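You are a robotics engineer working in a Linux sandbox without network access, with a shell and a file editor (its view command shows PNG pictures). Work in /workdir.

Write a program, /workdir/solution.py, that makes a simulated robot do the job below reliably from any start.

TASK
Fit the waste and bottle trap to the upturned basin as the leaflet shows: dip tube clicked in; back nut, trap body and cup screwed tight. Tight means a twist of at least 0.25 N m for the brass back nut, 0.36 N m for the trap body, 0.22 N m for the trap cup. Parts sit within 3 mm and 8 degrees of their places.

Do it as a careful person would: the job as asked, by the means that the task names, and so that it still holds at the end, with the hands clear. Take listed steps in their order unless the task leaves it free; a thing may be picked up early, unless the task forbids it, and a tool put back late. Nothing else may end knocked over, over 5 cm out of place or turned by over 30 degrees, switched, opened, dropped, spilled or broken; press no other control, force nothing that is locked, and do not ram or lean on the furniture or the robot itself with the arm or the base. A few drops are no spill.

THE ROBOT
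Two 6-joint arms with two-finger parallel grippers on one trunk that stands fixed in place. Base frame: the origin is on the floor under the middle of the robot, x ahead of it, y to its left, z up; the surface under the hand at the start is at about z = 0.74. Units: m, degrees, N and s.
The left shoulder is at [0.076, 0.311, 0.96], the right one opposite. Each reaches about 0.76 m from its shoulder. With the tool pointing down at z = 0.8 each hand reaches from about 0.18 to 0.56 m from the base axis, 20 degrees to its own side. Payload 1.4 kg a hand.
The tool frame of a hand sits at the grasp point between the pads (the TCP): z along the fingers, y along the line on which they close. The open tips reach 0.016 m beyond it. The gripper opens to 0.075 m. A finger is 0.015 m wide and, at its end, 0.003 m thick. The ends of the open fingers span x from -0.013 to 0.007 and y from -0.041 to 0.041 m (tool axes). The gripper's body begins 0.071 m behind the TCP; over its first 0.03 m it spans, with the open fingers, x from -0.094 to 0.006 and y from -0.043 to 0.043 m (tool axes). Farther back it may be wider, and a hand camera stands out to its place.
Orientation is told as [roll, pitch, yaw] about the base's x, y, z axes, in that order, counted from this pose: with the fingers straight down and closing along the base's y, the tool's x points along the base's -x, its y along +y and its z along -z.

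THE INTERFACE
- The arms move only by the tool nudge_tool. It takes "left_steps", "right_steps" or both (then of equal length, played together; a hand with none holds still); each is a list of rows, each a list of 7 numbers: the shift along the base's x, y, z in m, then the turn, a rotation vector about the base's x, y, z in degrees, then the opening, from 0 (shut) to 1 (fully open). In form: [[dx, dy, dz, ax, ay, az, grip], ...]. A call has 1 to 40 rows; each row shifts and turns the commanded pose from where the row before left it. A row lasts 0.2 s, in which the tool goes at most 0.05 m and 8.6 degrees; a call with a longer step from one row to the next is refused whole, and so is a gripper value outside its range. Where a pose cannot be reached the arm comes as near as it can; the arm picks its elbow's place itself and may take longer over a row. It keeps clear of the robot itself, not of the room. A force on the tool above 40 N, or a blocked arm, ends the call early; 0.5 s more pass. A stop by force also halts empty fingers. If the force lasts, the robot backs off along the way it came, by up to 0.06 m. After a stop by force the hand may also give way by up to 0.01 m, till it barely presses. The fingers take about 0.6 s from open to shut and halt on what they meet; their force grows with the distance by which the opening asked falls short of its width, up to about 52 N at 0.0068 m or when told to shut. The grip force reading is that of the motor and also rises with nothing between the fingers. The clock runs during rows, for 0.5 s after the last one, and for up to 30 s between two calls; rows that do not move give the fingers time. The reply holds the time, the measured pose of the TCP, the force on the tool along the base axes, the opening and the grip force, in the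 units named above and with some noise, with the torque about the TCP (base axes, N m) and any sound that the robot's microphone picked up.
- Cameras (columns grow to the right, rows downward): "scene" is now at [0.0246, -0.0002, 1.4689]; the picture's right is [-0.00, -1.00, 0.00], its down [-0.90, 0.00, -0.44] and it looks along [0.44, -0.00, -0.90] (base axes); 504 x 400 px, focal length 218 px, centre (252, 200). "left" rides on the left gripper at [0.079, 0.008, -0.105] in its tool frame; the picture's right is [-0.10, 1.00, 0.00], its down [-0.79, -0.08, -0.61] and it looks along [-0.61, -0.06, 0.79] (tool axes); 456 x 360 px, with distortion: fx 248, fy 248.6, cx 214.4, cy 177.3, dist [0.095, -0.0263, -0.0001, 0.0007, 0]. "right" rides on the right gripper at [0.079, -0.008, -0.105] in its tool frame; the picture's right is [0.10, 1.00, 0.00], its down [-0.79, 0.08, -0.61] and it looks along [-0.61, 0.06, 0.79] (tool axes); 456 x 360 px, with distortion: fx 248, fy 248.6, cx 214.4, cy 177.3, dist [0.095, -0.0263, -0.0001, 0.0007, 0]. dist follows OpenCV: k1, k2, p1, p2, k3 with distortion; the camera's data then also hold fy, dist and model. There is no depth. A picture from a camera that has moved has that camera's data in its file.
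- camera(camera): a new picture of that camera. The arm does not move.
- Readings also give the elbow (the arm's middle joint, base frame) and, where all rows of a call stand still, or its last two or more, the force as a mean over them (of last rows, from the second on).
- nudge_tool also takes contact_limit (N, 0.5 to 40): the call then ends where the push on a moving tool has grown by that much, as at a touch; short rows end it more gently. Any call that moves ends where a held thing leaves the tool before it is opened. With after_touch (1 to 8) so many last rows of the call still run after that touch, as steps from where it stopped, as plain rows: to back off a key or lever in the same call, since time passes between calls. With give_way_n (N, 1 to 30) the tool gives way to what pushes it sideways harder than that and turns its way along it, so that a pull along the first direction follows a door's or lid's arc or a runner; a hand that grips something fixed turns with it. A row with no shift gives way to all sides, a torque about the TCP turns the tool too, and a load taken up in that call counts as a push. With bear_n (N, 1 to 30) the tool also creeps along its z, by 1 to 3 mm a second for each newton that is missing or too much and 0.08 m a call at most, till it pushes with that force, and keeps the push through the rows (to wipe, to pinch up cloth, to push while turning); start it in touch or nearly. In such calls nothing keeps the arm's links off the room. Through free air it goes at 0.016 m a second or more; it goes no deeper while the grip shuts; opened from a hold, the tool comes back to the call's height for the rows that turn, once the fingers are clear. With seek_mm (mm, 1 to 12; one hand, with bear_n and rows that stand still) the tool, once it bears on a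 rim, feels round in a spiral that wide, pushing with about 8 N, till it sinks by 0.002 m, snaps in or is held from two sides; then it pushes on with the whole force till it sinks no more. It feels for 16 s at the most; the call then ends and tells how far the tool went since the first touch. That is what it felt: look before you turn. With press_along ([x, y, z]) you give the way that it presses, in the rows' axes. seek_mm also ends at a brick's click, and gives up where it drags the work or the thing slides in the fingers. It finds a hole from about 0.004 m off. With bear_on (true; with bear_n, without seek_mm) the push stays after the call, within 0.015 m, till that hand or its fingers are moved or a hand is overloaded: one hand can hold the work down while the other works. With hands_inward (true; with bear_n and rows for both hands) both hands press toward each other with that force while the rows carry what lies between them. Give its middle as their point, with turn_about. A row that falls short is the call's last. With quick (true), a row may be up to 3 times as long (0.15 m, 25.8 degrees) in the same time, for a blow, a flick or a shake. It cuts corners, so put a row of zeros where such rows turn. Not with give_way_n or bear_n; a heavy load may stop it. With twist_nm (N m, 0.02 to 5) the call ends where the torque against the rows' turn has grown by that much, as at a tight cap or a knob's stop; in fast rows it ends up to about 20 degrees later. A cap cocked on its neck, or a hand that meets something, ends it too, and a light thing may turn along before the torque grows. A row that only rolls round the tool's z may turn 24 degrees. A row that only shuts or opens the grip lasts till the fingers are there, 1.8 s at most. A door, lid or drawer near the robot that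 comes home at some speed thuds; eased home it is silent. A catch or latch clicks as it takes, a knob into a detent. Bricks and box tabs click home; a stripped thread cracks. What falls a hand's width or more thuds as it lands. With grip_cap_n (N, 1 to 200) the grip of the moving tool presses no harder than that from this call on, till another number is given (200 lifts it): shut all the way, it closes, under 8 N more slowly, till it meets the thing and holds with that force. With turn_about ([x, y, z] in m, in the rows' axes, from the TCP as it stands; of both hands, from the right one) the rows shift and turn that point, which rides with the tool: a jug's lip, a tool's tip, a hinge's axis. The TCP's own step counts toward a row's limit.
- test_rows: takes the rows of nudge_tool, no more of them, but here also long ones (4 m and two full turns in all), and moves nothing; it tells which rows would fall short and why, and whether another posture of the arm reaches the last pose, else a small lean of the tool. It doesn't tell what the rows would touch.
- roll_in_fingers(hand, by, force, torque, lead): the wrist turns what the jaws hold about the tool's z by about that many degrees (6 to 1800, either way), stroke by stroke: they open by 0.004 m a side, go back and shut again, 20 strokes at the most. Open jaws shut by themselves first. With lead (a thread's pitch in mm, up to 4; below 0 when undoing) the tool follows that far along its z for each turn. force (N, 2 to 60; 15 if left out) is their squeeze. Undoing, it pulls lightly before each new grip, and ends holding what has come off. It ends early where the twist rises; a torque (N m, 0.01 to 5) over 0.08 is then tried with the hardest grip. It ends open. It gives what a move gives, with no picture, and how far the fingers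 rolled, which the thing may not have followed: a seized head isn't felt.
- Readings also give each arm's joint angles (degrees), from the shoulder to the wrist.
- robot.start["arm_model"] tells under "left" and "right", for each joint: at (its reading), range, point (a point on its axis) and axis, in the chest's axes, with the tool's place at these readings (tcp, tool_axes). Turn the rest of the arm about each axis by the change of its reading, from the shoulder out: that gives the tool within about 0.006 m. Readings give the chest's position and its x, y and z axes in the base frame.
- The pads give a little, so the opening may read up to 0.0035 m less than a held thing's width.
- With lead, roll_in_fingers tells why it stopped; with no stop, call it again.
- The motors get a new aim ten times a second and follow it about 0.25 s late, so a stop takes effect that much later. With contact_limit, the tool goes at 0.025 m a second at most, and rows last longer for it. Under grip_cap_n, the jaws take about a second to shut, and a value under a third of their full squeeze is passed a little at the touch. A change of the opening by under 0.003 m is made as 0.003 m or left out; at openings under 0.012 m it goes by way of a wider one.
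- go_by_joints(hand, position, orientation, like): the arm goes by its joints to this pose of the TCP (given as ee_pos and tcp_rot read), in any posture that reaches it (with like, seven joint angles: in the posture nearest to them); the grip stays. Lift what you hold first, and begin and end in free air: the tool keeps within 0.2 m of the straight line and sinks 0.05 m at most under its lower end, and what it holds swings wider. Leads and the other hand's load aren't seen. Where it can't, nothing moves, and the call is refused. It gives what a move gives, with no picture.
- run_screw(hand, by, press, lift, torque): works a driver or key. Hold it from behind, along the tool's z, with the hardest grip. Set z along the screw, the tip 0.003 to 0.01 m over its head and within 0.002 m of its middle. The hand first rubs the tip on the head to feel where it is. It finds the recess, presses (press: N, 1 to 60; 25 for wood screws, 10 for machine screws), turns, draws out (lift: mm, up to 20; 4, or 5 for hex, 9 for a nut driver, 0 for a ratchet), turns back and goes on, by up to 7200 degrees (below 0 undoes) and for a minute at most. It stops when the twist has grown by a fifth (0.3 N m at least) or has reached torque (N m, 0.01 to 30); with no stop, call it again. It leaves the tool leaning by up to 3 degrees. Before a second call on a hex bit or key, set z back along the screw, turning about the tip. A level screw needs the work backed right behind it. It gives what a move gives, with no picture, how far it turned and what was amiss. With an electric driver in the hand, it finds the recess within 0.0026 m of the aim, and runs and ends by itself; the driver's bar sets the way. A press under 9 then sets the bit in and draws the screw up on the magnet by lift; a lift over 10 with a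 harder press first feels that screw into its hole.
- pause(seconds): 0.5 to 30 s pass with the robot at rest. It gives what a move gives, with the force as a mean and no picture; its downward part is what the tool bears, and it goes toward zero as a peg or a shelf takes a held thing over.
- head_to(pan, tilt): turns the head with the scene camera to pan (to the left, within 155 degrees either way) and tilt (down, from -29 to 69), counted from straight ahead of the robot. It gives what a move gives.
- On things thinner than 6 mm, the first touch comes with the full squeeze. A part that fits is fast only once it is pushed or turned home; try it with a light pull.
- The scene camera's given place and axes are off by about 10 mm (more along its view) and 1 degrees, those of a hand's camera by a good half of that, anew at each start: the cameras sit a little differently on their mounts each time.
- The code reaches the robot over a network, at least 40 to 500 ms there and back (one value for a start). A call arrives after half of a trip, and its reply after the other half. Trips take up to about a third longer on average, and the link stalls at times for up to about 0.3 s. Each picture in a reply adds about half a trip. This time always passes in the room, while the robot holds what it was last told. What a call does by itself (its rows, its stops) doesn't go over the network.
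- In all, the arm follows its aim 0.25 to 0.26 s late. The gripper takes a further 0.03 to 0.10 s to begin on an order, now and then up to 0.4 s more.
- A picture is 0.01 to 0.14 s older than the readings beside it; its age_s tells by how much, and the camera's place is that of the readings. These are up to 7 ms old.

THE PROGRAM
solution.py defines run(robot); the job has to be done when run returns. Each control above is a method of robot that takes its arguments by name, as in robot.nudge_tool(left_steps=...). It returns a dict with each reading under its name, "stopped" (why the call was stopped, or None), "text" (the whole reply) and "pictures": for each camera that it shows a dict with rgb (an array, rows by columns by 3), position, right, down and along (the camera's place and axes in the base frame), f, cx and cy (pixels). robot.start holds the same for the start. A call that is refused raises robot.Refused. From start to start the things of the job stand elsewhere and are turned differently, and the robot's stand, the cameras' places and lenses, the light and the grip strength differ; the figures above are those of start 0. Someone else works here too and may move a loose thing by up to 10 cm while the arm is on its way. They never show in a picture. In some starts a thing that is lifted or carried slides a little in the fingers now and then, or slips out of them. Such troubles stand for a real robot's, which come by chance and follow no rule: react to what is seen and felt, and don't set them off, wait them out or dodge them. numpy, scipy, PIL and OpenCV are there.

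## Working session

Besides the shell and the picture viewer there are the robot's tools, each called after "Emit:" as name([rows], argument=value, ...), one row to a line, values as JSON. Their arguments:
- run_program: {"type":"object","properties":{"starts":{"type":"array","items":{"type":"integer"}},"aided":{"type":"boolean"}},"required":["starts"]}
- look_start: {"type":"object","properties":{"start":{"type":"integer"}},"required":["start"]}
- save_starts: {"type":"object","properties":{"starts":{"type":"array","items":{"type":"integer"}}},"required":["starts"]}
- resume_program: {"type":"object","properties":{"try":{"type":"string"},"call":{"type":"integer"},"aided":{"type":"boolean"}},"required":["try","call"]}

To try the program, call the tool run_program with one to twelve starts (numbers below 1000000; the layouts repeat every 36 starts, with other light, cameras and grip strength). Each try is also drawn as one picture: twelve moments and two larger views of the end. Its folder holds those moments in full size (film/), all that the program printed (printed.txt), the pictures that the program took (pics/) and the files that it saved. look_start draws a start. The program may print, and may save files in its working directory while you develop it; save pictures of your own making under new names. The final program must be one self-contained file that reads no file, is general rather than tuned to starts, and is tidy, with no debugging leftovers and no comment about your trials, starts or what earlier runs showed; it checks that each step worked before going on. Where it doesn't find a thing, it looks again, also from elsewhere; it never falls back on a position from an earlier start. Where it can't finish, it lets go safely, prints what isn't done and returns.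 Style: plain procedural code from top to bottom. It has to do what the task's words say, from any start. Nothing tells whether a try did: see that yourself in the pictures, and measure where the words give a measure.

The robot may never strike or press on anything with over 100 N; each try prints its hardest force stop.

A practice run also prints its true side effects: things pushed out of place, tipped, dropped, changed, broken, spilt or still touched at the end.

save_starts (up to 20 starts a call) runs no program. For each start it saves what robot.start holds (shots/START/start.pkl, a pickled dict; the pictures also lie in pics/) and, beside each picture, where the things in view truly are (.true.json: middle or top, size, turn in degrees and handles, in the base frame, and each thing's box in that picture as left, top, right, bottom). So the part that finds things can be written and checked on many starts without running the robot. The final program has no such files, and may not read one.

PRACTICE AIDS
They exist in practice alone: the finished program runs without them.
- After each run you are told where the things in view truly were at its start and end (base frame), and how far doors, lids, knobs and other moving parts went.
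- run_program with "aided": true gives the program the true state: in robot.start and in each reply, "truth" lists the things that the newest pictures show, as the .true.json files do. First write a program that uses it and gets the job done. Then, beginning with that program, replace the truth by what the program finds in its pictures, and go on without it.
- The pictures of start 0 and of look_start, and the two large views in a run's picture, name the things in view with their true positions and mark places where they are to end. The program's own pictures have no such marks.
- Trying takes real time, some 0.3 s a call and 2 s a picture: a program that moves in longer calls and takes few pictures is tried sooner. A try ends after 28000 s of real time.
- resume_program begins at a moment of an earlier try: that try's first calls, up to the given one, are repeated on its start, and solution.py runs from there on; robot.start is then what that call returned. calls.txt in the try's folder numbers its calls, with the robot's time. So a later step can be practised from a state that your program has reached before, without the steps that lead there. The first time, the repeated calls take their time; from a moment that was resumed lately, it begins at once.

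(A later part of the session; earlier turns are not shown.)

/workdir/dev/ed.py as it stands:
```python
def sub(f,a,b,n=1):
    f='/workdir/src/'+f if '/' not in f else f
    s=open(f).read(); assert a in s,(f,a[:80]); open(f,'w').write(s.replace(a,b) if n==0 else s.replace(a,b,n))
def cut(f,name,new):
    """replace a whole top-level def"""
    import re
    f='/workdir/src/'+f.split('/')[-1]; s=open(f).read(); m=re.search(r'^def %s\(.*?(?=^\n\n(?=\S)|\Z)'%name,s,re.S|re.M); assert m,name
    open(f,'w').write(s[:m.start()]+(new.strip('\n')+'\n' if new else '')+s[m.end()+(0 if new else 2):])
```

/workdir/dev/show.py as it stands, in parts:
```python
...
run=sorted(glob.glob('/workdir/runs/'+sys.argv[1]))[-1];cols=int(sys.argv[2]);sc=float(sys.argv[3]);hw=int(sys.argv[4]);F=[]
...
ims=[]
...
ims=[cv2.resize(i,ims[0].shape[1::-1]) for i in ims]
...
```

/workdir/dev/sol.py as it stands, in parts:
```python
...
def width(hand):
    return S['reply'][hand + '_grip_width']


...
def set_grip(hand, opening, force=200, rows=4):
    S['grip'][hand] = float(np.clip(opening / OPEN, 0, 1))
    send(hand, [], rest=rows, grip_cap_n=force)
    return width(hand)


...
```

```bash
cd /workdir; ls src; wc -l src/*.py; sed -n '/^def lay_red(/,/^def click_tube/p' src/s7_fit.py
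```

```text
devtools.py
s1_arm.py
s2_vision.py
s3_room.py
s4_find.py
s5_grasp.py
s6_handle.py
s7_fit.py
s9_run.py
    73 src/devtools.py
   339 src/s1_arm.py
   449 src/s2_vision.py
   160 src/s3_room.py
   423 src/s4_find.py
   250 src/s5_grasp.py
   295 src/s6_handle.py
   444 src/s7_fit.py
   124 src/s9_run.py
  2557 total
def lay_red(hand):
    """The red washer is laid on the waste's top, then pushed to the middle with the fingers."""
    heading = aim(hand)
    _, c, A = S['held'][hand]
    tilt = np.degrees(np.arctan2(-A[0, 2], -A[2, 2]))
    line_up(hand, heading, WASTE_TOP + tips_below(hand) + 0.004)
    spiral(hand, 0, 0.0035)
    glance(hand, 'laid', 'red')  # dev
    for opening in np.arange(width(hand) + 0.004, 0.044, 0.0035):  # let go at once, it springs aside
        set_grip(hand, opening, rows=1)
    let_go(hand, 0.01)
    centre_red(hand, tilt)


def centre_red(hand, tilt):
    S['grip'][hand], foot = 1.0, on_axis(SEAT['red'])
    glance(hand, 'free', 'red')  # dev
    for side in (1, -1):
        headings = bearing(hand, foot) + side * np.arange(45, 0, -5)
        p, R = pinch_pose('red', foot, headings, tilt, -0.007)
        best = (posture_cost(hand, p, R, (0, 0.03)).clip(0, 99) + np.arange(len(p)) / 2).argmin()
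        go(hand, p[best] + UP * 0.03, R[best])
        come_to(hand, p[best], R[best], foot, 0.01, 0.6 * stroke(hand, p[best] + UP * 0.014, R[best], foot), 0.0015)
        set_grip(hand, 0, 6, 12)
        glance(hand, 'pinched %.1f' % (width(hand) * 1e3), 'red')  # dev
        set_grip(hand, OPEN)
        lift(hand, 0.03)


def click_tube(hand):
```

```bash
cd /workdir; sed -n '/^def sits_at(/,$p' src/s7_fit.py; cat src/s9_run.py
```

```text
def sits_at(key, level):
    """Look whether a part sits straight on the axis with its foot at this height."""
    name = kind(key)
    for hand, side in zip(sorted(S['out']) * 3, (50, -45, 0)):
        view = look_at(hand, on_axis(level + HEIGHT[name]), 0.15, side, 50)
        if not view:
            continue
        view, poses = without_load(view), [(on_axis(level), yawed(yaw)) for yaw in range(0, SYMMETRY[name] or 1, 15)]
        fit = locate(view, name, poses, 0.012, (0.008, 5, 0.006), stack(key))
        covered = cv2.dilate(shadow(view, SHAPE[name], fit['c'], fit['A']), np.ones((3, 3))) * (name in ('body', 'tube'))
        c = fit['c']
        if key != 'cup' and sight_stack(dict(view, free=view['free'] * (1 - covered)), 0.015):
            c = placed(view)['p'] + placed(view)['R'] @ view['R'].T @ (c - view['p'])
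        off = c - on_axis(level)
        good = fit['match'] > 0.3 and colour_fits(view, name, fit) and abs(off[2]) < 0.004 and lean_of(fit['A'][:, 2]) < 8
        say(' seated', key, view['n'], good, '%.2f' % fit['match'], mm(off), 'lean %.1f' % lean_of(fit['A'][:, 2]), true_rel(name, level), fit.get('dbg2') if not good else '')  # dev
        if good:
            S['things'][key] = on_axis(level), yawed(yaw_of(fit['A'][:, 0]))
            return True
    return False
# ---------------------------------------------------------------- the job

LIES_UNDER = dict(body='red', cup='blue')  # a ring that a miss with the next part may knock off its seat


def begin(robot):
    S.clear()
    S.update({'robot': robot, 'reply': robot.start, 'out': set(SIDE), 'adrift': set(), 'sent': {}, 'lead': {}, 'grip': {}, 'mount': {},
              'told mount': {}, 'errors': {hand: 0 * ERROR_SCALE for hand in SIDE}, 'head shift': np.zeros(3),
              'sightings': [], 'visit': 0, 'touched': 0, 'surveyed': False, 'things': {}, 'held': {}, 'fitted': [],
              'foot': None, 'match': {}, 'trail': {key: [] for key in SEAT}, 'mirages': [], 'board': (UP * 0.5, np.eye(3)),
              'clutter': [(np.zeros(GRID.shape[:2]), WASTE_TOP)]})
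    for hand in SIDE:
        view, (p, R) = make_view(robot.start['pictures'][hand]), read_pose(hand)
        S['sent'][hand], S['lead'][hand], S['grip'][hand] = (p, R), np.zeros(6), 1.0
        S['told mount'][hand] = (view['eye'] - p) @ R, view['axes'] @ R
        S['mount'][hand] = find_mount(hand, [view])


def stand_back(key):
    """Get the hands off the work. A part that is not on its thread stays in the fingers."""
    for hand in sorted(S['out']):
        if hand not in S['held']:
            set_grip(hand, max(0.068, width(hand)))
        elif S['foot']:
            let_go(hand, 0)
        X = in_room(load_points(hand), *pose(hand))
        top = np.where(apart(X, on_axis(0)) < 0.06, TOP[key] + HEIGHT[kind(key)] * (hand not in S['held']), TABLE + 0.03)
        lift(hand, max(0.005, (top + 0.02 - X[:, 2]).max()))


def set_on(hand, key):
    if key in THREAD_START:
        start_thread(hand, key)
    elif key == 'red':
        lay_red(hand)
    elif key == 'tube':
        click_tube(hand)
    else:
        slide_on(hand, key)


def try_part(key, attempt):
    """One attempt at a part, from wherever the last one left it. True once it is seen in its place."""
    if attempt:
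        stand_back(key)
    if attempt and S['foot'] and not sits_at(key, S['foot']):
        S['foot'] = None
        S['trail'][key].append(S['things'].pop(key)[0])
    knocked = attempt and key in LIES_UNDER and not S['foot'] and not sits_at(LIES_UNDER[key], SEAT[LIES_UNDER[key]])
    for hand in list(S['held']):
        check_held(hand)
        if knocked or not sits_firmly(hand) or attempt % 4 == 0:
            set_aside(hand)
    if knocked:
        refit(LIES_UNDER[key])
    dropped_on = attempt and not S['held'] and key not in S['things'] and apart(S['trail'][key][-1], on_axis(0)) < 0.03
    if dropped_on and key in THREAD_START and sits_at(key, THREAD_START[key]):
        S['foot'] = THREAD_START[key]
    elif dropped_on and key not in ('tube', *THREAD_START) and sits_at(key, SEAT[key]):
        return True
    if not S['foot']:
        set_on(next(iter(S['held']), None) or take(key), key)
    if key in THREAD_START:
        screw(key)
    if sits_at(key, SEAT[key]):
        return True
    S['things'].pop(key, None)
    S['foot'] = None
    S['trail'][key].append(on_axis(SEAT[key]))
    return False


def refit(key):
    S['trail'][key] = [S['things'].pop(key)[0]]
    S['fitted'].remove(key)
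    fit_part(key, 1)


def fit_part(key, first=0):
    S.update(misses=0, failed=[], higher=0.0, mirages=[])
    searches = 0
    for attempt in range(first, 20):
        attempt += DEV.pop('attempt', 0)  # dev
        try:
            if try_part(key, attempt):
                S['fitted'].append(key)
                S['foot'] = None
                return
        except Exception as trouble:
            say(' TROUBLE', trouble if type(trouble) is RuntimeError else 'BUG ' + where(trouble))  # dev
            checkpoint('retry ' + key)  # dev
            dev_stop() if attempt + 1 >= DEV.get('most', 99) else None  # dev
            if str(trouble).endswith('was not found'):
                S['mirages'], searches = [], searches + 1
            if searches > 1 or str(trouble).endswith('could not be fitted'):
                raise
    raise RuntimeError(f'the {key} could not be fitted')


def clear_hands(key):
    """Let go of whatever is still held, and take the arms away."""
    for step in (lambda: stand_back(key), lambda: [set_aside(hand) for hand in list(S['held'])]):
        try:
            step()
        except Exception as trouble:
            print(f'While letting go: {trouble}.')
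    for hand in sorted(S['out']):
        park(hand)


def run(robot):
    begin(robot)
    try:
        survey()
        for key in SEAT:
            fit_part(key)
        print('All parts are fitted; the nut, the trap body and the cup are tight.')
    except Exception as trouble:
        left = [key for key in SEAT if key not in S['fitted']]
        print(f'Stopped: {trouble}. Not fitted: {", ".join(left)}.')
        clear_hands(left[0])
    for hand in sorted(S['out']):
        park(hand)
```

```bash
cd /workdir; sed -n '1,/^def lay_red(/p' src/s7_fit.py
```

```text
# ---------------------------------------------------------------- fitting

THREAD_START = dict(nut=0.8545, body=0.8685, cup=0.93)
PITCH = 0.0024
TIGHT = dict(nut=0.25, body=0.36, cup=0.22)
TWIST_AIM = dict(nut=0.5, body=0.6, cup=0.42)


def sight_stack(view, span):
    """Find the waste's axis again: by its bore, or by the last part that is screwed to it."""
    key = next((key for key in ('body', 'nut') if key in S['fitted']), None)
    if not key:
        return sight_waste(view, span)
    (c, A), close, middle = S['things'][key], span < CLOSE, HEIGHT[key] * 0.8
    poses = [(c, A @ yawed(yaw)) for yaw in ((0,) if span < 0.05 else (0, -20, 20))]
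    others = [(SHAPE[kind(k)], *S['things'][k]) for k in ['waste', *S['fitted']] if k not in (key, 'tube')]
    fit = locate(view, key, poses, span, (0.015, [1.5, 1.5, 5], 0.0007 if close else 0.006), others,
                 SHAPE['trap' if 'tube' in S['fitted'] else key])
    found = fit['match'] > 0.35 and fit['seen'] > 30
    if found:
        trust = 0 if close else (fit['match'] + 0.3) * min(1, fit['seen'] / 80)
        note_axis(view, fit['c'] + fit['A'][:, 2] * middle, SEAT[key] + middle, trust, fit['A'][:, 2])
        S['things'][key] = S['things'][key][0], yawed(yaw_of(fit['A'][:, 0]))
    say('  stack', view['n'], '%.2f %d' % (fit['match'], fit['seen']), mm(S['things'][key][0] - c), 'raw', mm(fit['c'] - c), 'lean %.1f' % lean_of(fit['A'][:, 2]))  # dev
    return found


def find_stack_again(hand):
    say(' find stack again')  # dev
    for reach, side in ((0.26, 0), (0.26, 50), (0.3, -50)):
        view = look_at(hand, S['things']['waste'][0], reach, side, 30)
        if view and sight_stack(without_load(view), 0.12):
            return
    raise RuntimeError('the waste was not found again')


def without_load(view):
    if view['hand'] not in S['held']:
        return view
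    _, c, A = S['held'][view['hand']]
    covered = shadow(view, held_shape(view['hand']), view['p'] + view['R'] @ c, view['R'] @ A)
    return dict(view, free=view['free'] * (1 - cv2.dilate(covered, np.ones((5, 5)))))


def viewpoint(hand, heading):
    """A pose close over the stack from which the camera sees its top past the held part."""
    key, c, A = S['held'][hand]
    shifts = np.stack(combine(np.arange(-0.07, 0.021, 0.01), np.arange(-0.06, 0.061, 0.015), np.arange(0.024, 0.07, 0.01)), 1)
    p, R = tool_over((c, A), on_axis(TOP[key]) + shifts @ yawed(heading).T, heading)
    R, spokes = np.tile(R, (len(p), 1, 1)), yawed(np.arange(0, 360, 30))[..., 0]
    rims = [(0.029, 0.93), (0.029, 0.9)] if 'body' in S['fitted'] else [(0.017, WASTE_TOP), (0.027, 0.85)][:1 + ('nut' in S['fitted'])]
    target = (np.vstack([on_axis(z) + r * spokes for r, z in rims]) - p[:, None]) @ R[0]
    eye, axes = S['mount'][hand]
    sight_lines = eye + (target - eye)[..., None, :] * np.linspace(0.3, 0.98, 50)[:, None]
    hidden = distance(held_shape(hand), c, A, sight_lines).min(-1) < 0.002
    v = (target - eye) @ axes.T
    hidden |= (abs(v[..., 1] / v[..., 2]) > 0.62) | (abs(target[..., 1]) > width(hand) / 2) & (v[..., 1] / v[..., 2] > -0.15)
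    slant = lean_of(unit(target.mean(1) - eye) @ R[0].T)
    cost = 20 * hidden.mean(1) + 30 * np.linalg.norm(shifts, axis=1) + 0.15 * (slant - 52).clip(0)
    best = (cost + posture_cost(hand, p, R, (0,))).argmin()
    say('    viewpoint', mm(shifts[best]), 'hidden %.2f slant %.0f' % (hidden[best].mean(), slant[best])) if key in ('body', 'tube', 'blue', 'cup') else None  # dev
    return p[best], R[best]


def insist_on_grasp(hand):
    if not sits_firmly(hand):
        raise RuntimeError(f'the {S["held"][hand][0]} has slid in the fingers')


def aim(hand):
    """Hold the part over the stack and see both in one picture. Gives the heading at which to set it on."""
    for tries in range(5):
        before = S['things']['waste'][0]
        heading = bearing(hand, before) + HEADING
        move_to(hand, *viewpoint(hand, heading))
        view = look(hand)
        tipped = check_held(hand, view)
        insist_on_grasp(hand)
        if not sight_stack(without_load(view), 0.025):
            find_stack_again(hand)
            if tries > 1 and apart(before, S['things']['waste'][0]) < 0.003:
                move_to(hand, *viewpoint(hand, heading))
                return heading
        elif apart(before, S['things']['waste'][0]) < 0.008 and tipped < 8:
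            return heading
    raise RuntimeError('the waste does not stay where it is seen')


def tips_below(hand):
    """How far the fingertips reach below the foot of the part they hold."""
    tips = in_room(finger_points(width(hand)), *pose(hand))[:, 2].min()
    return max(0, held_pose(hand)[0][2] - tips)


def over_axis(hand, heading, height, inward=0.0):
    """The tool pose and the point at which the held part's foot is on the axis at this height.

    After a miss it is a little nearer or farther: that is what a picture tells least well.
    """
    inward += (0, -0.002, 0.002, 0, -0.0035, 0.0035)[S['misses'] % 6]
    foot = on_axis(height) - inward * yawed(heading)[:, 0]
    return *tool_over(S['held'][hand][1:], foot, heading), foot


def look_closely(hand):
    """With the part right over the stack, one picture tells best how the two stand to each other."""
    view = look(hand)
    say('    truly', true_rel(kind(S['held'][hand][0]), held_pose(hand)[0][2])) if DEV['truth'] else None  # dev
    check_held(hand, view)
    sight_stack(without_load(view), 0.007)


def line_up(hand, heading, height, straight=0.0, inward=0.0):
    p, R, foot = over_axis(hand, heading, height, inward)
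    come_to(hand, p, R, foot, straight, 0.6 * stroke(hand, p + UP * 0.009, R, foot, max(0, straight - 0.009)), 0.0025)
    for _ in range(2):
        look_closely(hand)
        insist_on_grasp(hand)
        p, R, foot = over_axis(hand, heading, height, inward)
        off = np.linalg.norm(held_pose(hand)[0] - foot)
        come_to(hand, p, R, foot, straight, S['line']['bias'], 0.0008)
        if off < 0.004:
            break
    spy(hand, 'lined')  # dev


def missed(how):
    S['misses'] += 1
    raise RuntimeError(how)


def lower(hand, depth, degrees=10):
    """Carry the held part down the axis; where it does not go, take it back up."""
    spiral(hand, degrees, depth)
    say('    lowered, held up %.1f w %.1f' % (held_up_by(hand) * 1e3, width(hand) * 1e3)) if held_up_by(hand) > 0.002 else None  # dev
    if held_up_by(hand) > 0.0035:
        missed(f'the {S["held"][hand][0]} does not go down')


def round_out(hand, depth):
    """Lower a ring that is pressed oval, gently, till what it goes over has made it round."""
    steps = int(depth / 0.005) + 1
    for _ in range(steps):
        spiral(hand, 2, depth / steps)
        spy(hand, 'w %.1f hu %.1f side %s' % (width(hand) * 1e3, held_up_by(hand) * 1e3, mm((pose(hand)[0] - S['line']['p']) @ yawed(heading_of(pose(hand)[1])))))  # dev
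        if held_up_by(hand) > 0.0035:
            say('    lowered, held up %.1f w %.1f' % (held_up_by(hand) * 1e3, width(hand) * 1e3))  # dev
            break
    if width(hand) < 0.054:
        missed(f'the {S["held"][hand][0]} did not go over')


def passes_step(hand, key):
    """Carry a part down past the step in the stack. Where it does not go, it is taken back up to where it was."""
    lowest = max(STEP[key] - 0.01, SEAT[key] - 0.001 + tips_below(hand))
    depth = held_pose(hand)[0][2] - held_up_by(hand) - on_axis(min(lowest, STEP[key] - 0.007))[2]
    spiral(hand, 12, depth)
    spy(hand, 'step %.1f tips %.1f' % (held_up_by(hand) * 1e3, tips_below(hand) * 1e3))  # dev
    tipped, (c, A) = check_held(hand), held_pose(hand)
    if c[2] < on_axis((lowest + STEP[key]) / 2)[2] and max(tipped, lean_of(A[:, 2])) < 10:
        return True
    spiral(hand, -12, -depth)
    return False


def ease_over(hand, key):
    """Work a part past the step with short strokes: taken off the stack, a soft ring would fall out of the fingers."""
    heading = bearing(hand, on_axis(0)) + HEADING
    for _ in range(12):
        for see in (check_held, look_closely):  # the stack is sighted only once a stroke has taken up the joints' play
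            see(hand)
            insist_on_grasp(hand)
            height = STEP[key] + np.clip(tips_below(hand) + 0.001, 0.005, 0.008)
            if lean_of(held_pose(hand)[1][:, 2]) > 8:
                go(hand, *over_axis(hand, heading, height)[:2], step=0.0015)
            come_to(hand, *over_axis(hand, heading, height, 0.001 * (key == 'blue')), 0, S['line']['bias'], 0.0008, 0.2)
        spy(hand, 'lined')  # dev
        if passes_step(hand, key):
            return
        S['misses'] += 1
    raise RuntimeError(f'the {key} does not go down')


def slide_on(hand, key):
    """Washers, the collar and the blue ring are carried all the way down: dropped, they would jam."""
    name, fresh = kind(key), not is_threaded(hand)
    if fresh:
        heading, under = aim(hand), tips_below(hand)
        line_up(hand, heading, TOP[key] + under + 0.004)
        (round_out if name in SQUEEZED else lower)(hand, under + (0.018 if name == 'blue' else 0.013))
    if name == 'blue':
        set_grip(hand, SQUEEZED[name], 45)
    past = name != 'blue' and fresh and passes_step(hand, key)
    for tries_left in (2, 1, 0):
        if not past:
            ease_over(hand, key)
        rest = max(0, held_pose(hand)[0][2] - tips_below(hand) - on_axis(SEAT[key] + 0.001)[2])
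        spiral(hand, 10, rest)
        say('    down')  # dev
        check_held(hand)
        c, A = held_pose(hand)
        past = c[2] < on_axis(SEAT[key] + 0.011)[2] and lean_of(A[:, 2]) < 7
        if past or not tries_left:
            return let_go(hand, 0.07)
        say('    jammed', mm(c - on_axis(SEAT[key])), '%.1f' % lean_of(A[:, 2]), true_rel(name, c[2]))  # dev
        spiral(hand, -10, -rest - 0.005)


def lay_red(hand):
```

```bash
cd /workdir; sed -n '/^def colour_fits(/,/^def /p' src/s4_find.py; sed -n '/^def locate(/,/^def /p' src/s2_vision.py; sed -n '/^def agreement(/,/^def /p' src/s2_vision.py; cat dev/j7.py; cat src/devtools.py | head -80
```

```text
def colour_fits(view, name, fit):
    """Whether the pixels that a fit covers have the part's colour."""
    core = (shadow(view, fit['shape'], fit['c'], fit['A']) > 0) & (view['free'] > 0)
    if core.sum() < 30:
        return False
    around = (cv2.dilate(core.astype(np.uint8), np.ones((15, 15))) > core) & (view['free'] > 0)
    tan, light = [np.median(v[core]) - np.median(v[around]) for v in (view['warm'] - view['cool'], view['light'])]
    fit['dbg2'] = tan, light  # dev
    grey = np.median((view['warm'] - view['cool'])[core]) - view['neutral'] < 0.25
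    return dict(nut=tan > 0.3, rubber=light < -0.1, white=light > -0.05, blue=tan < -0.2, red=True).get(name, grey)


def believable(view, name, fit):
def locate(view, name, poses, span, loose, others, shape=None):
    """The best fit of a part's outline near the poses in which it is expected."""
    shape, depths = shape or SHAPE[name], (1,) if loose[2] < 0.002 else 1 + loose[2] * np.array([-5, 0, 5])
    cues = dict(blue=view['cool'] - view['warm'], rubber=-view['light'], red=view['warm'], nut=view['warm'] - view['cool'])
    cue = cues.get(name, view['light'] * 0.3)
    if name in ('red', 'blue'):
        view = dict(view, **edge_maps(cue * 96))
    if 'off' in view and poses[0][0][2] < TABLE + 0.06:
        cue = view['off'].clip(0, 2) * 0.1
    starts = search(view, shape, poses, span, depths, cue, others)
    starts += [(starts[-1][0], c, A) for c, A in poses[:3 if len(depths) == 1 else 1]]
    fits = [dict(refine(view, shape, c, A, loose, others), score=score) for score, c, A in starts]
    for fit in fits:
        fit['agreement'] = agreement(view, shape, fit['c'], fit['A'])
    fit = max(fits, key=lambda f: f['match'] + f['agreement'] + 0.4 * f['score'])
    show_fit(view, name, fit)  # dev
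    return fit


def find_bore(view, c, span, deep):
def agreement(view, shape, c, A):
    """How well a shape covers what is not table there, and nothing else: 1 at best, or where the table is not read."""
    if 'off' not in view:
        return 1.0
    covered, free = shadow(view, shape, c, A), view['free'] > 0
    core = (cv2.erode(covered, np.ones((3, 3))) > 0) & free
    whole = cv2.fillConvexPoly(covered.copy(), cv2.convexHull(cv2.findNonZero(covered)), 1) if covered.any() else covered
    around = (cv2.dilate(whole, np.ones((17, 17))) > cv2.dilate(whole, np.ones((5, 5)))) & free
    thing, bare = view['off'] > 1, view['bare']
    gain = thing[core & bare].sum() - thing[around & bare].sum() + 0.6 * (core & ~bare).sum()
    return gain / max(core.sum(), 0.3 * covered.sum(), 10)


def search(view, shape, poses, span, depths, cue, others):
import glob,re
Z={'first rubber':813,'collar':826,'second rubber':839,'white':843,'nut':850,'red':870,'body':895,'tube':916,'blue':920,'cup':945}
for f in sorted(glob.glob('/workdir/runs/0[89]*/log.txt')+glob.glob('/workdir/runs/1*/log.txt')):
    run=f.split('/')[-2]
    if run<'084': continue
    for l in open(f):
        m=re.match(r' seated (.*?) (\d+) True (\S+) (\[.*?\]) lean (\S+) (?:\{(-?\d+) (-?\d+) (\d+) t(\d+))?',l)
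        if not m: continue
        k=m[1]
        if m[6] is None: bad=k not in('',) and 'unseen'
        else:
            x,y,z,t=map(int,m.groups()[5:]); r=(x*x+y*y)**.5; t=min(t,180-t)
            bad=(r>(18 if k in('collar','body') else 3) or abs(z-Z[k])>(1.5 if k not in('nut','body','cup') else 11) or t>4) and '%d %d %d t%d'%(x,y,z,t)
        if bad: print(run,k,m[2],m[3],m[4],m[5],bad)
import pickle,os,time
np.set_printoptions(precision=4,suppress=True,linewidth=170)
DEV=dict(n=0,calls=0,quiet=False,truth=[])
SH={'upturned steel basin':'basin','brass back nut':'nut','grey overflow collar':'collar','trap body':'body','grey dip tube':'tube','trap cup':'cup','white plastic washer':'white','small red washer':'red','blue sealing ring':'blue','thick rubber washer':'rubber','washer board':'board'}
def say(*a):
    if DEV['quiet']=='print': print(*a)
    elif not DEV['quiet']:
        with open('log.txt','a') as f: print(*a,file=f)
def mm(v): return '['+' '.join('%.1f'%x for x in np.ravel(v)*1e3)+']'
STD=('stops so far','t:','left_','right_','chest','head pan','left joints','right joints')
def note(r):
    if DEV.get('dump'):
        with open('replies.pkl','ab') as f: pickle.dump(({h:(S['sent'][h],joints(h),r[h+'_contact_force'],r[h+'_wrist_torque']) for h in SIDE},r['stopped']),f)
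    DEV['calls']+=1; x=' | '.join(l for l in r['text'].split('\n') if l and not l.startswith(STD))
    if x not in('','done','ok'): say('   !! c%d'%DEV['calls'],x.replace('; the commanded pose is now the measured one','').replace('the torque grew by the amount asked','twist')[:200])
def keep_picture(view,reply):
    DEV['n']+=1; DEV['calls']+=1; view['n']=DEV['n']; h=view.get('hand','scene')
    if 'truth' in reply: DEV['truth']=reply['truth']
    pickle.dump(dict(pic=reply['pictures'][h],truth=reply.get('truth'),tag='',hand=h,q=view.get('q'),width=width(h) if h in SIDE else 0,state={k:S.get(k) for k in('mount','errors','things','held','board','axis','fitted')}),open('v%03d.pkl'%DEV['n'],'wb'))
def show_fit(view,name,fit):
    if DEV['quiet']: return
    with open('fits.pkl','ab') as f: pickle.dump((view['n'],name,fit['c'],fit['A'],fit['match'],*fit['dbg']),f)
def tr(name,near=None):
    c=[t for t in DEV['truth'] if SH.get(t['name'])==name]
    if near is not None: c.sort(key=lambda t:np.linalg.norm(np.array(t['centre'])-near))
    return c[0] if c else None
def true_rel(name,z):
    b=tr('basin')
    if b is None: return ''
    t=tr(name,np.r_[b['centre'][:2],z])
    return '' if t is None else '{%s t%d y%d}'%(' '.join('%.0f'%x for x in (np.array(t['centre'])-np.array(b['centre'])*[1,1,0])*1e3),t['tilt'],t['yaw'])
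def checkpoint(tag):
    say('== %s call %d t%.0f'%(tag,DEV['calls'],S['reply']['t']),time.strftime('%H:%M'),'cpu %.0f'%time.process_time()); pickle.dump(({k:v for k,v in S.items() if k!='robot'},dict(DEV)),open('state_%d.pkl'%DEV['calls'],'wb'))
def restore(robot,run,call):
    import glob
    s,d=pickle.load(open(sorted(glob.glob('/workdir/runs/%s/state_%d.pkl'%(run,call)))[-1],'rb')); S.update(s,robot=robot); S.setdefault('failed',[]); S.setdefault('match',{}); S.setdefault('mirages',[]); S.setdefault('trail',{k:[S['lost at']] if S.get('lost at') is not None else [] for k in SEAT}); S.setdefault('adrift',set(SIDE)); S.setdefault('sent',{h:forward(h,q) for h,q in S.get('aim',{}).items()}); DEV.update(d,n=0)
def load_view(run,n):
    import glob
    d=pickle.load(open(sorted(glob.glob('/workdir/runs/%s/v%03d.pkl'%(run,n)))[-1],'rb')); S.update({k:v for k,v in d['state'].items() if v is not None}); DEV['truth']=d['truth'] or []
    v=dict(make_view(d['pic']),n=n,rgb=d['pic']['rgb'])
    return v if d['hand']=='scene' else mask_hand(placed(dict(v,hand=d['hand'],q=d['q'])),d['width'])
def true_off(key):
    name=kind(key)
    if key not in S['things']: return ''
    c,A=S['things'][key]; m=middle_of(name,c,A)+A[:,0]*dict(collar=0.0115,body=0.0145).get(name,0); t=tr(name,m)
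    return '' if t is None else '{off %s y%d/%d}'%(' '.join('%.0f'%x for x in (m-t['centre'])*1e3),t['yaw'],yaw_of(A[:,2 if is_lying(name,A) else 0]))
def spy(hand,tag,name=None):
    if not DEV['truth'] or not DEV.get('spy'): return
    look(hand); name=name or kind(S['held'][hand][0]); z=held_pose(hand)[0][2] if hand in S['held'] else 0.87
    say('    spy',DEV['n'],tag,true_rel(name,z),'foot %.1f'%(z*1e3))
def glance(hand,tag,name):
    if not DEV['truth']: return
    look(hand); say('    glance',DEV['n'],tag,true_rel(name,0.87))
def peek(hand,tag):
    if not DEV['truth'] or hand not in S['held']: return
    look(hand); name=kind(S['held'][hand][0]); z=held_pose(hand)[0][2]
    say('    peek',DEV['n'],tag,true_rel(name,z),'foot %.1f w %.1f f %s'%(z*1e3,width(hand)*1e3,S['reply'][hand+'_grip_force']))
def dump(name,x):
    if not DEV['quiet']:
        with open(name+'.pkl','ab') as f: pickle.dump(x,f)
def undump(run,name):
    import glob
    out=[]
    for fn in sorted(glob.glob('/workdir/runs/%s/%s.pkl'%(run,name))):
        with open(fn,'rb') as f:
            while True:
                try: out.append(pickle.load(f))
                except EOFError: break
    return out
def where(e):
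    import traceback
    return repr(e)+' '+' '.join(f'{f.name}:{f.lineno}' for f in traceback.extract_tb(e.__traceback__)[1:])
def dev_stop(): raise InterruptedError('too many troubles')
```

```bash
cd /workdir; python3 - <<'E'
import sys; sys.path.insert(0,'dev')
from ed import *
sub('s7_fit.py',"""    for opening in np.arange(width(hand) + 0.004, 0.044, 0.0035):  # let go at once, it springs aside
        set_grip(hand, opening, rows=1)
""","")
E
python3 dev/j7.py; cat dev/show.py | head -40; grep -h ' seated' runs/09*/log.txt | awk '{k=$2; if(k=="first"||k=="second")k=k $3; print k}' | sort | uniq -c
```

```text
084_start21 blue 143 0.70 [0.5 -2.1 -0.6] 4.0 -3 -3 929 t19
088_start34 red 132 0.46 [0.4 -0.4 0.3] 3.2 4 0 872 t5
090_start37 white 58 0.34 [6.6 -0.7 0.5] 1.2 1 0 851 t15
090_start41 second rubber 47 0.39 [4.6 -0.6 -1.4] 2.3 1 -1 850 t20
090_start59 blue 169 0.43 [0.6 2.7 0.8] 2.9 -3 0 929 t19
091_start110 blue 178 0.61 [0.1 0.5 -0.5] 3.4 -3 1 929 t19
091_start132 blue 133 0.44 [1.7 1.5 3.4] 5.4 -1 0 928 t16
097_start221 white 120 0.31 [0.4 0.8 1.1] 2.2 1 0 849 t21
097_start221 red 187 0.42 [-2.1 -0.0 -1.6] 3.0 -7 3 871 t11
097_start223 red 86 0.30 [8.0 2.7 -2.8] 0.3 12 1 872 t51
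097_start227 red 98 0.37 [-0.4 1.5 -0.5] 4.7 12 -1 871 t50
# show.py run cols scale half n1 n2 ... : pictures with fits (upright); half=0 -> whole picture
import sys,pickle,cv2,numpy as np,os,glob
run=sorted(glob.glob('/workdir/runs/'+sys.argv[1]))[-1];cols=int(sys.argv[2]);sc=float(sys.argv[3]);hw=int(sys.argv[4]);F=[]
if os.path.exists(run+'/fits.pkl'):
    with open(run+'/fits.pkl','rb') as f:
        while True:
            try:F.append(pickle.load(f))
            except EOFError:break
ims=[]
for a in sys.argv[5:]:
    raw=a.endswith('r');n=int(a.rstrip('r'));d=pickle.load(open(run+'/v%03d.pkl'%n,'rb'))
    im=cv2.resize(d['pic']['rgb'][:,:,::-1],None,fx=sc,fy=sc,interpolation=cv2.INTER_CUBIC);im=(255*(im/255.)**0.8).astype(np.uint8);mid=np.array([214,160.]);txt='%d %s'%(n,d['tag'])
    for k,name,c,A,fit,px,w in F:
        if k==n and len(px):
            mid=px.mean(0);txt+=' %s %.2f'%(name,fit)
            for p,u in zip(px,w):
                if abs(p).max()<2000 and not raw: cv2.circle(im,tuple(np.round(((p+0.5)*sc-0.5)*8).astype(int)),7 if sc>1.6 else 4,(0,255,0) if u>0.25 else (0,0,255),-1,cv2.LINE_AA,3)
    if hw:
        x=int(np.clip(mid[0],0,455)*sc);y=int(np.clip(mid[1],0,359)*sc);h=int(hw*sc);im=cv2.copyMakeBorder(im,h,h,h,h,0)[y:y+2*h,x:x+2*h]
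    if d['hand']!='scene': im=im[::-1,::-1].copy()
    cv2.putText(im,txt,(3,14),0,0.45,(0,255,255),1);ims.append(im)
ims=[cv2.resize(i,ims[0].shape[1::-1]) for i in ims]
while len(ims)%cols: ims.append(ims[0]*0)
cv2.imwrite('/workdir/dev/z.png',np.vstack([np.hstack(ims[i:i+cols]) for i in range(0,len(ims),cols)]))
     85 blue
     43 body
     48 collar
     39 cup
     54 firstrubber
     52 nut
    111 red
     50 secondrubber
     39 tube
     73 white
```

```bash
cd /workdir; cat > dev/multi.py <<'E'
# multi.py cols scale half run:n[r] ...
import sys,subprocess,cv2,numpy as np
cols,sc,hw=sys.argv[1:4]; ims=[]
for a in sys.argv[4:]:
    r,n=a.split(':'); subprocess.run(['python3','/workdir/dev/show.py',r,'1',sc,hw,n]); im=cv2.imread('/workdir/dev/z.png'); cv2.putText(im,r,(3,30),0,0.4,(0,255,255),1); ims.append(im)
cols=int(cols)
while len(ims)%cols: ims.append(ims[0]*0)
cv2.imwrite('/workdir/dev/z.png',np.vstack([np.hstack(ims[i:i+cols]) for i in range(0,len(ims),cols)]))
E
python3 dev/multi.py 4 2.5 60 097_start223:86r 097_start227:98r 097_start221:187r 088_start34:132r 097_start221:120r 090_start37:58r 090_start41:47r 084_start21:143r 090_start59:169r 091_start110:178r 091_start132:133r 097_start223:86; grep -h ' seated red' runs/097*/log.txt | cut -c1-110
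```

```text
 seated red 97 True 0.62 [-1.6 -0.5 0.8] lean 1.5 {0 0 870 t0 y-101} 
 seated red 118 True 0.74 [-0.1 -0.1 -0.8] lean 2.0 {0 0 870 t0 y-140} 
 seated red 168 True 0.54 [-4.1 -1.0 2.1] lean 1.8 {0 1 870 t0 y159} 
 seated red 185 False 0.57 [-9.0 2.0 1.7] lean 10.1 {-7 3 871 t11 y152} (np.float32(0.7611642), np.float32(-0.
 seated red 186 False 0.60 [-8.2 4.9 2.1] lean 11.2 {-7 3 871 t11 y152} (np.float32(0.8754792), np.float32(-0.
 seated red 187 True 0.42 [-2.1 -0.0 -1.6] lean 3.0 {-7 3 871 t11 y152} 
 seated red 211 False 0.13 [-3.4 8.1 -7.0] lean 0.6 {-2 14 869 t36 y85} None
 seated red 212 False 0.28 [1.7 2.7 -0.7] lean 2.8 {-2 14 869 t36 y85} None
 seated red 213 False 0.17 [-3.1 2.8 3.0] lean 0.8 {-2 14 869 t36 y85} None
 seated red 216 False 0.18 [-8.9 0.8 5.4] lean 1.9 {-2 14 869 t36 y85} None
 seated red 217 False 0.23 [0.5 4.7 -2.9] lean 2.5 {-2 14 869 t36 y85} None
 seated red 218 False 0.20 [-5.1 13.2 -2.1] lean 2.3 {-2 14 869 t36 y85} None
 seated red 229 True 0.63 [-2.6 -1.1 1.2] lean 1.6 {0 1 870 t0 y108} 
 seated red 86 True 0.30 [8.0 2.7 -2.8] lean 0.3 {12 1 872 t51 y-18} 
 seated red 105 False 0.21 [-3.6 0.3 -0.8] lean 1.0 {-12 56 811 t180 y-48} None
 seated red 106 False 0.20 [0.5 1.9 -1.6] lean 0.8 {-12 56 811 t180 y-48} None
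 seated red 107 False 0.13 [-14.4 3.7 -6.3] lean 4.0 {-12 56 811 t180 y-48} None
 seated red 108 False 0.23 [3.1 0.6 -5.4] lean 0.3 {-12 56 811 t180 y-48} None
 seated red 109 False 0.21 [0.5 0.6 -1.6] lean 0.9 {-12 56 811 t180 y-48} None
 seated red 110 False 0.18 [-1.6 1.7 -1.3] lean 0.3 {-12 56 811 t180 y-48} None
 seated red 126 True 0.63 [-1.3 0.3 0.5] lean 2.3 {1 0 870 t180 y-6} 
 seated red 95 False 0.28 [6.7 -0.7 -0.6] lean 1.5 {12 -1 871 t50 y130} None
 seated red 96 False 0.10 [-6.1 -1.7 -6.9] lean 1.1 {12 -1 871 t50 y130} None
 seated red 97 False 0.18 [0.8 -1.2 -1.1] lean 3.5 {12 -1 871 t50 y130} None
 seated red 98 True 0.37 [-0.4 1.5 -0.5] lean 4.7 {12 -1 871 t50 y130} 
 seated red 80 True 0.66 [0.2 0.4 -1.0] lean 1.6 {0 0 870 t0 y151} 
 seated red 85 True 0.58 [-0.6 -0.3 -0.7] lean 1.8 {0 1 870 t0 y178} 
 seated red 88 True 0.58 [-0.9 -0.4 -0.3] lean 1.6 {0 0 870 t0 y177} 
 seated red 96 True 0.61 [-0.8 -1.0 1.6] lean 3.6 {0 0 870 t0 y177} 
 seated red 87 False 0.26 [3.9 -6.8 -7.5] lean 1.3 {4 -13 869 t37 y-8} None
 seated red 88 False 0.19 [0.3 2.6 -1.6] lean 1.9 {4 -13 869 t37 y-8} None
 seated red 89 False 0.22 [2.5 0.5 -5.6] lean 0.5 {4 -13 869 t37 y-8} None
 seated red 90 False 0.13 [-0.5 -7.7 -3.6] lean 1.0 {4 -13 869 t37 y-8} None
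 seated red 91 False 0.16 [0.6 1.7 -1.5] lean 2.2 {4 -13 869 t37 y-8} None
 seated red 92 False 0.18 [2.6 0.1 -6.1] lean 0.4 {4 -13 869 t37 y-8} None
 seated red 105 True 0.61 [-0.2 -0.4 -0.7] lean 1.0 {0 0 870 t0 y47} 
 seated red 160 True 0.75 [0.5 0.4 -0.9] lean 1.0 {0 0 870 t180 y-147} 
```

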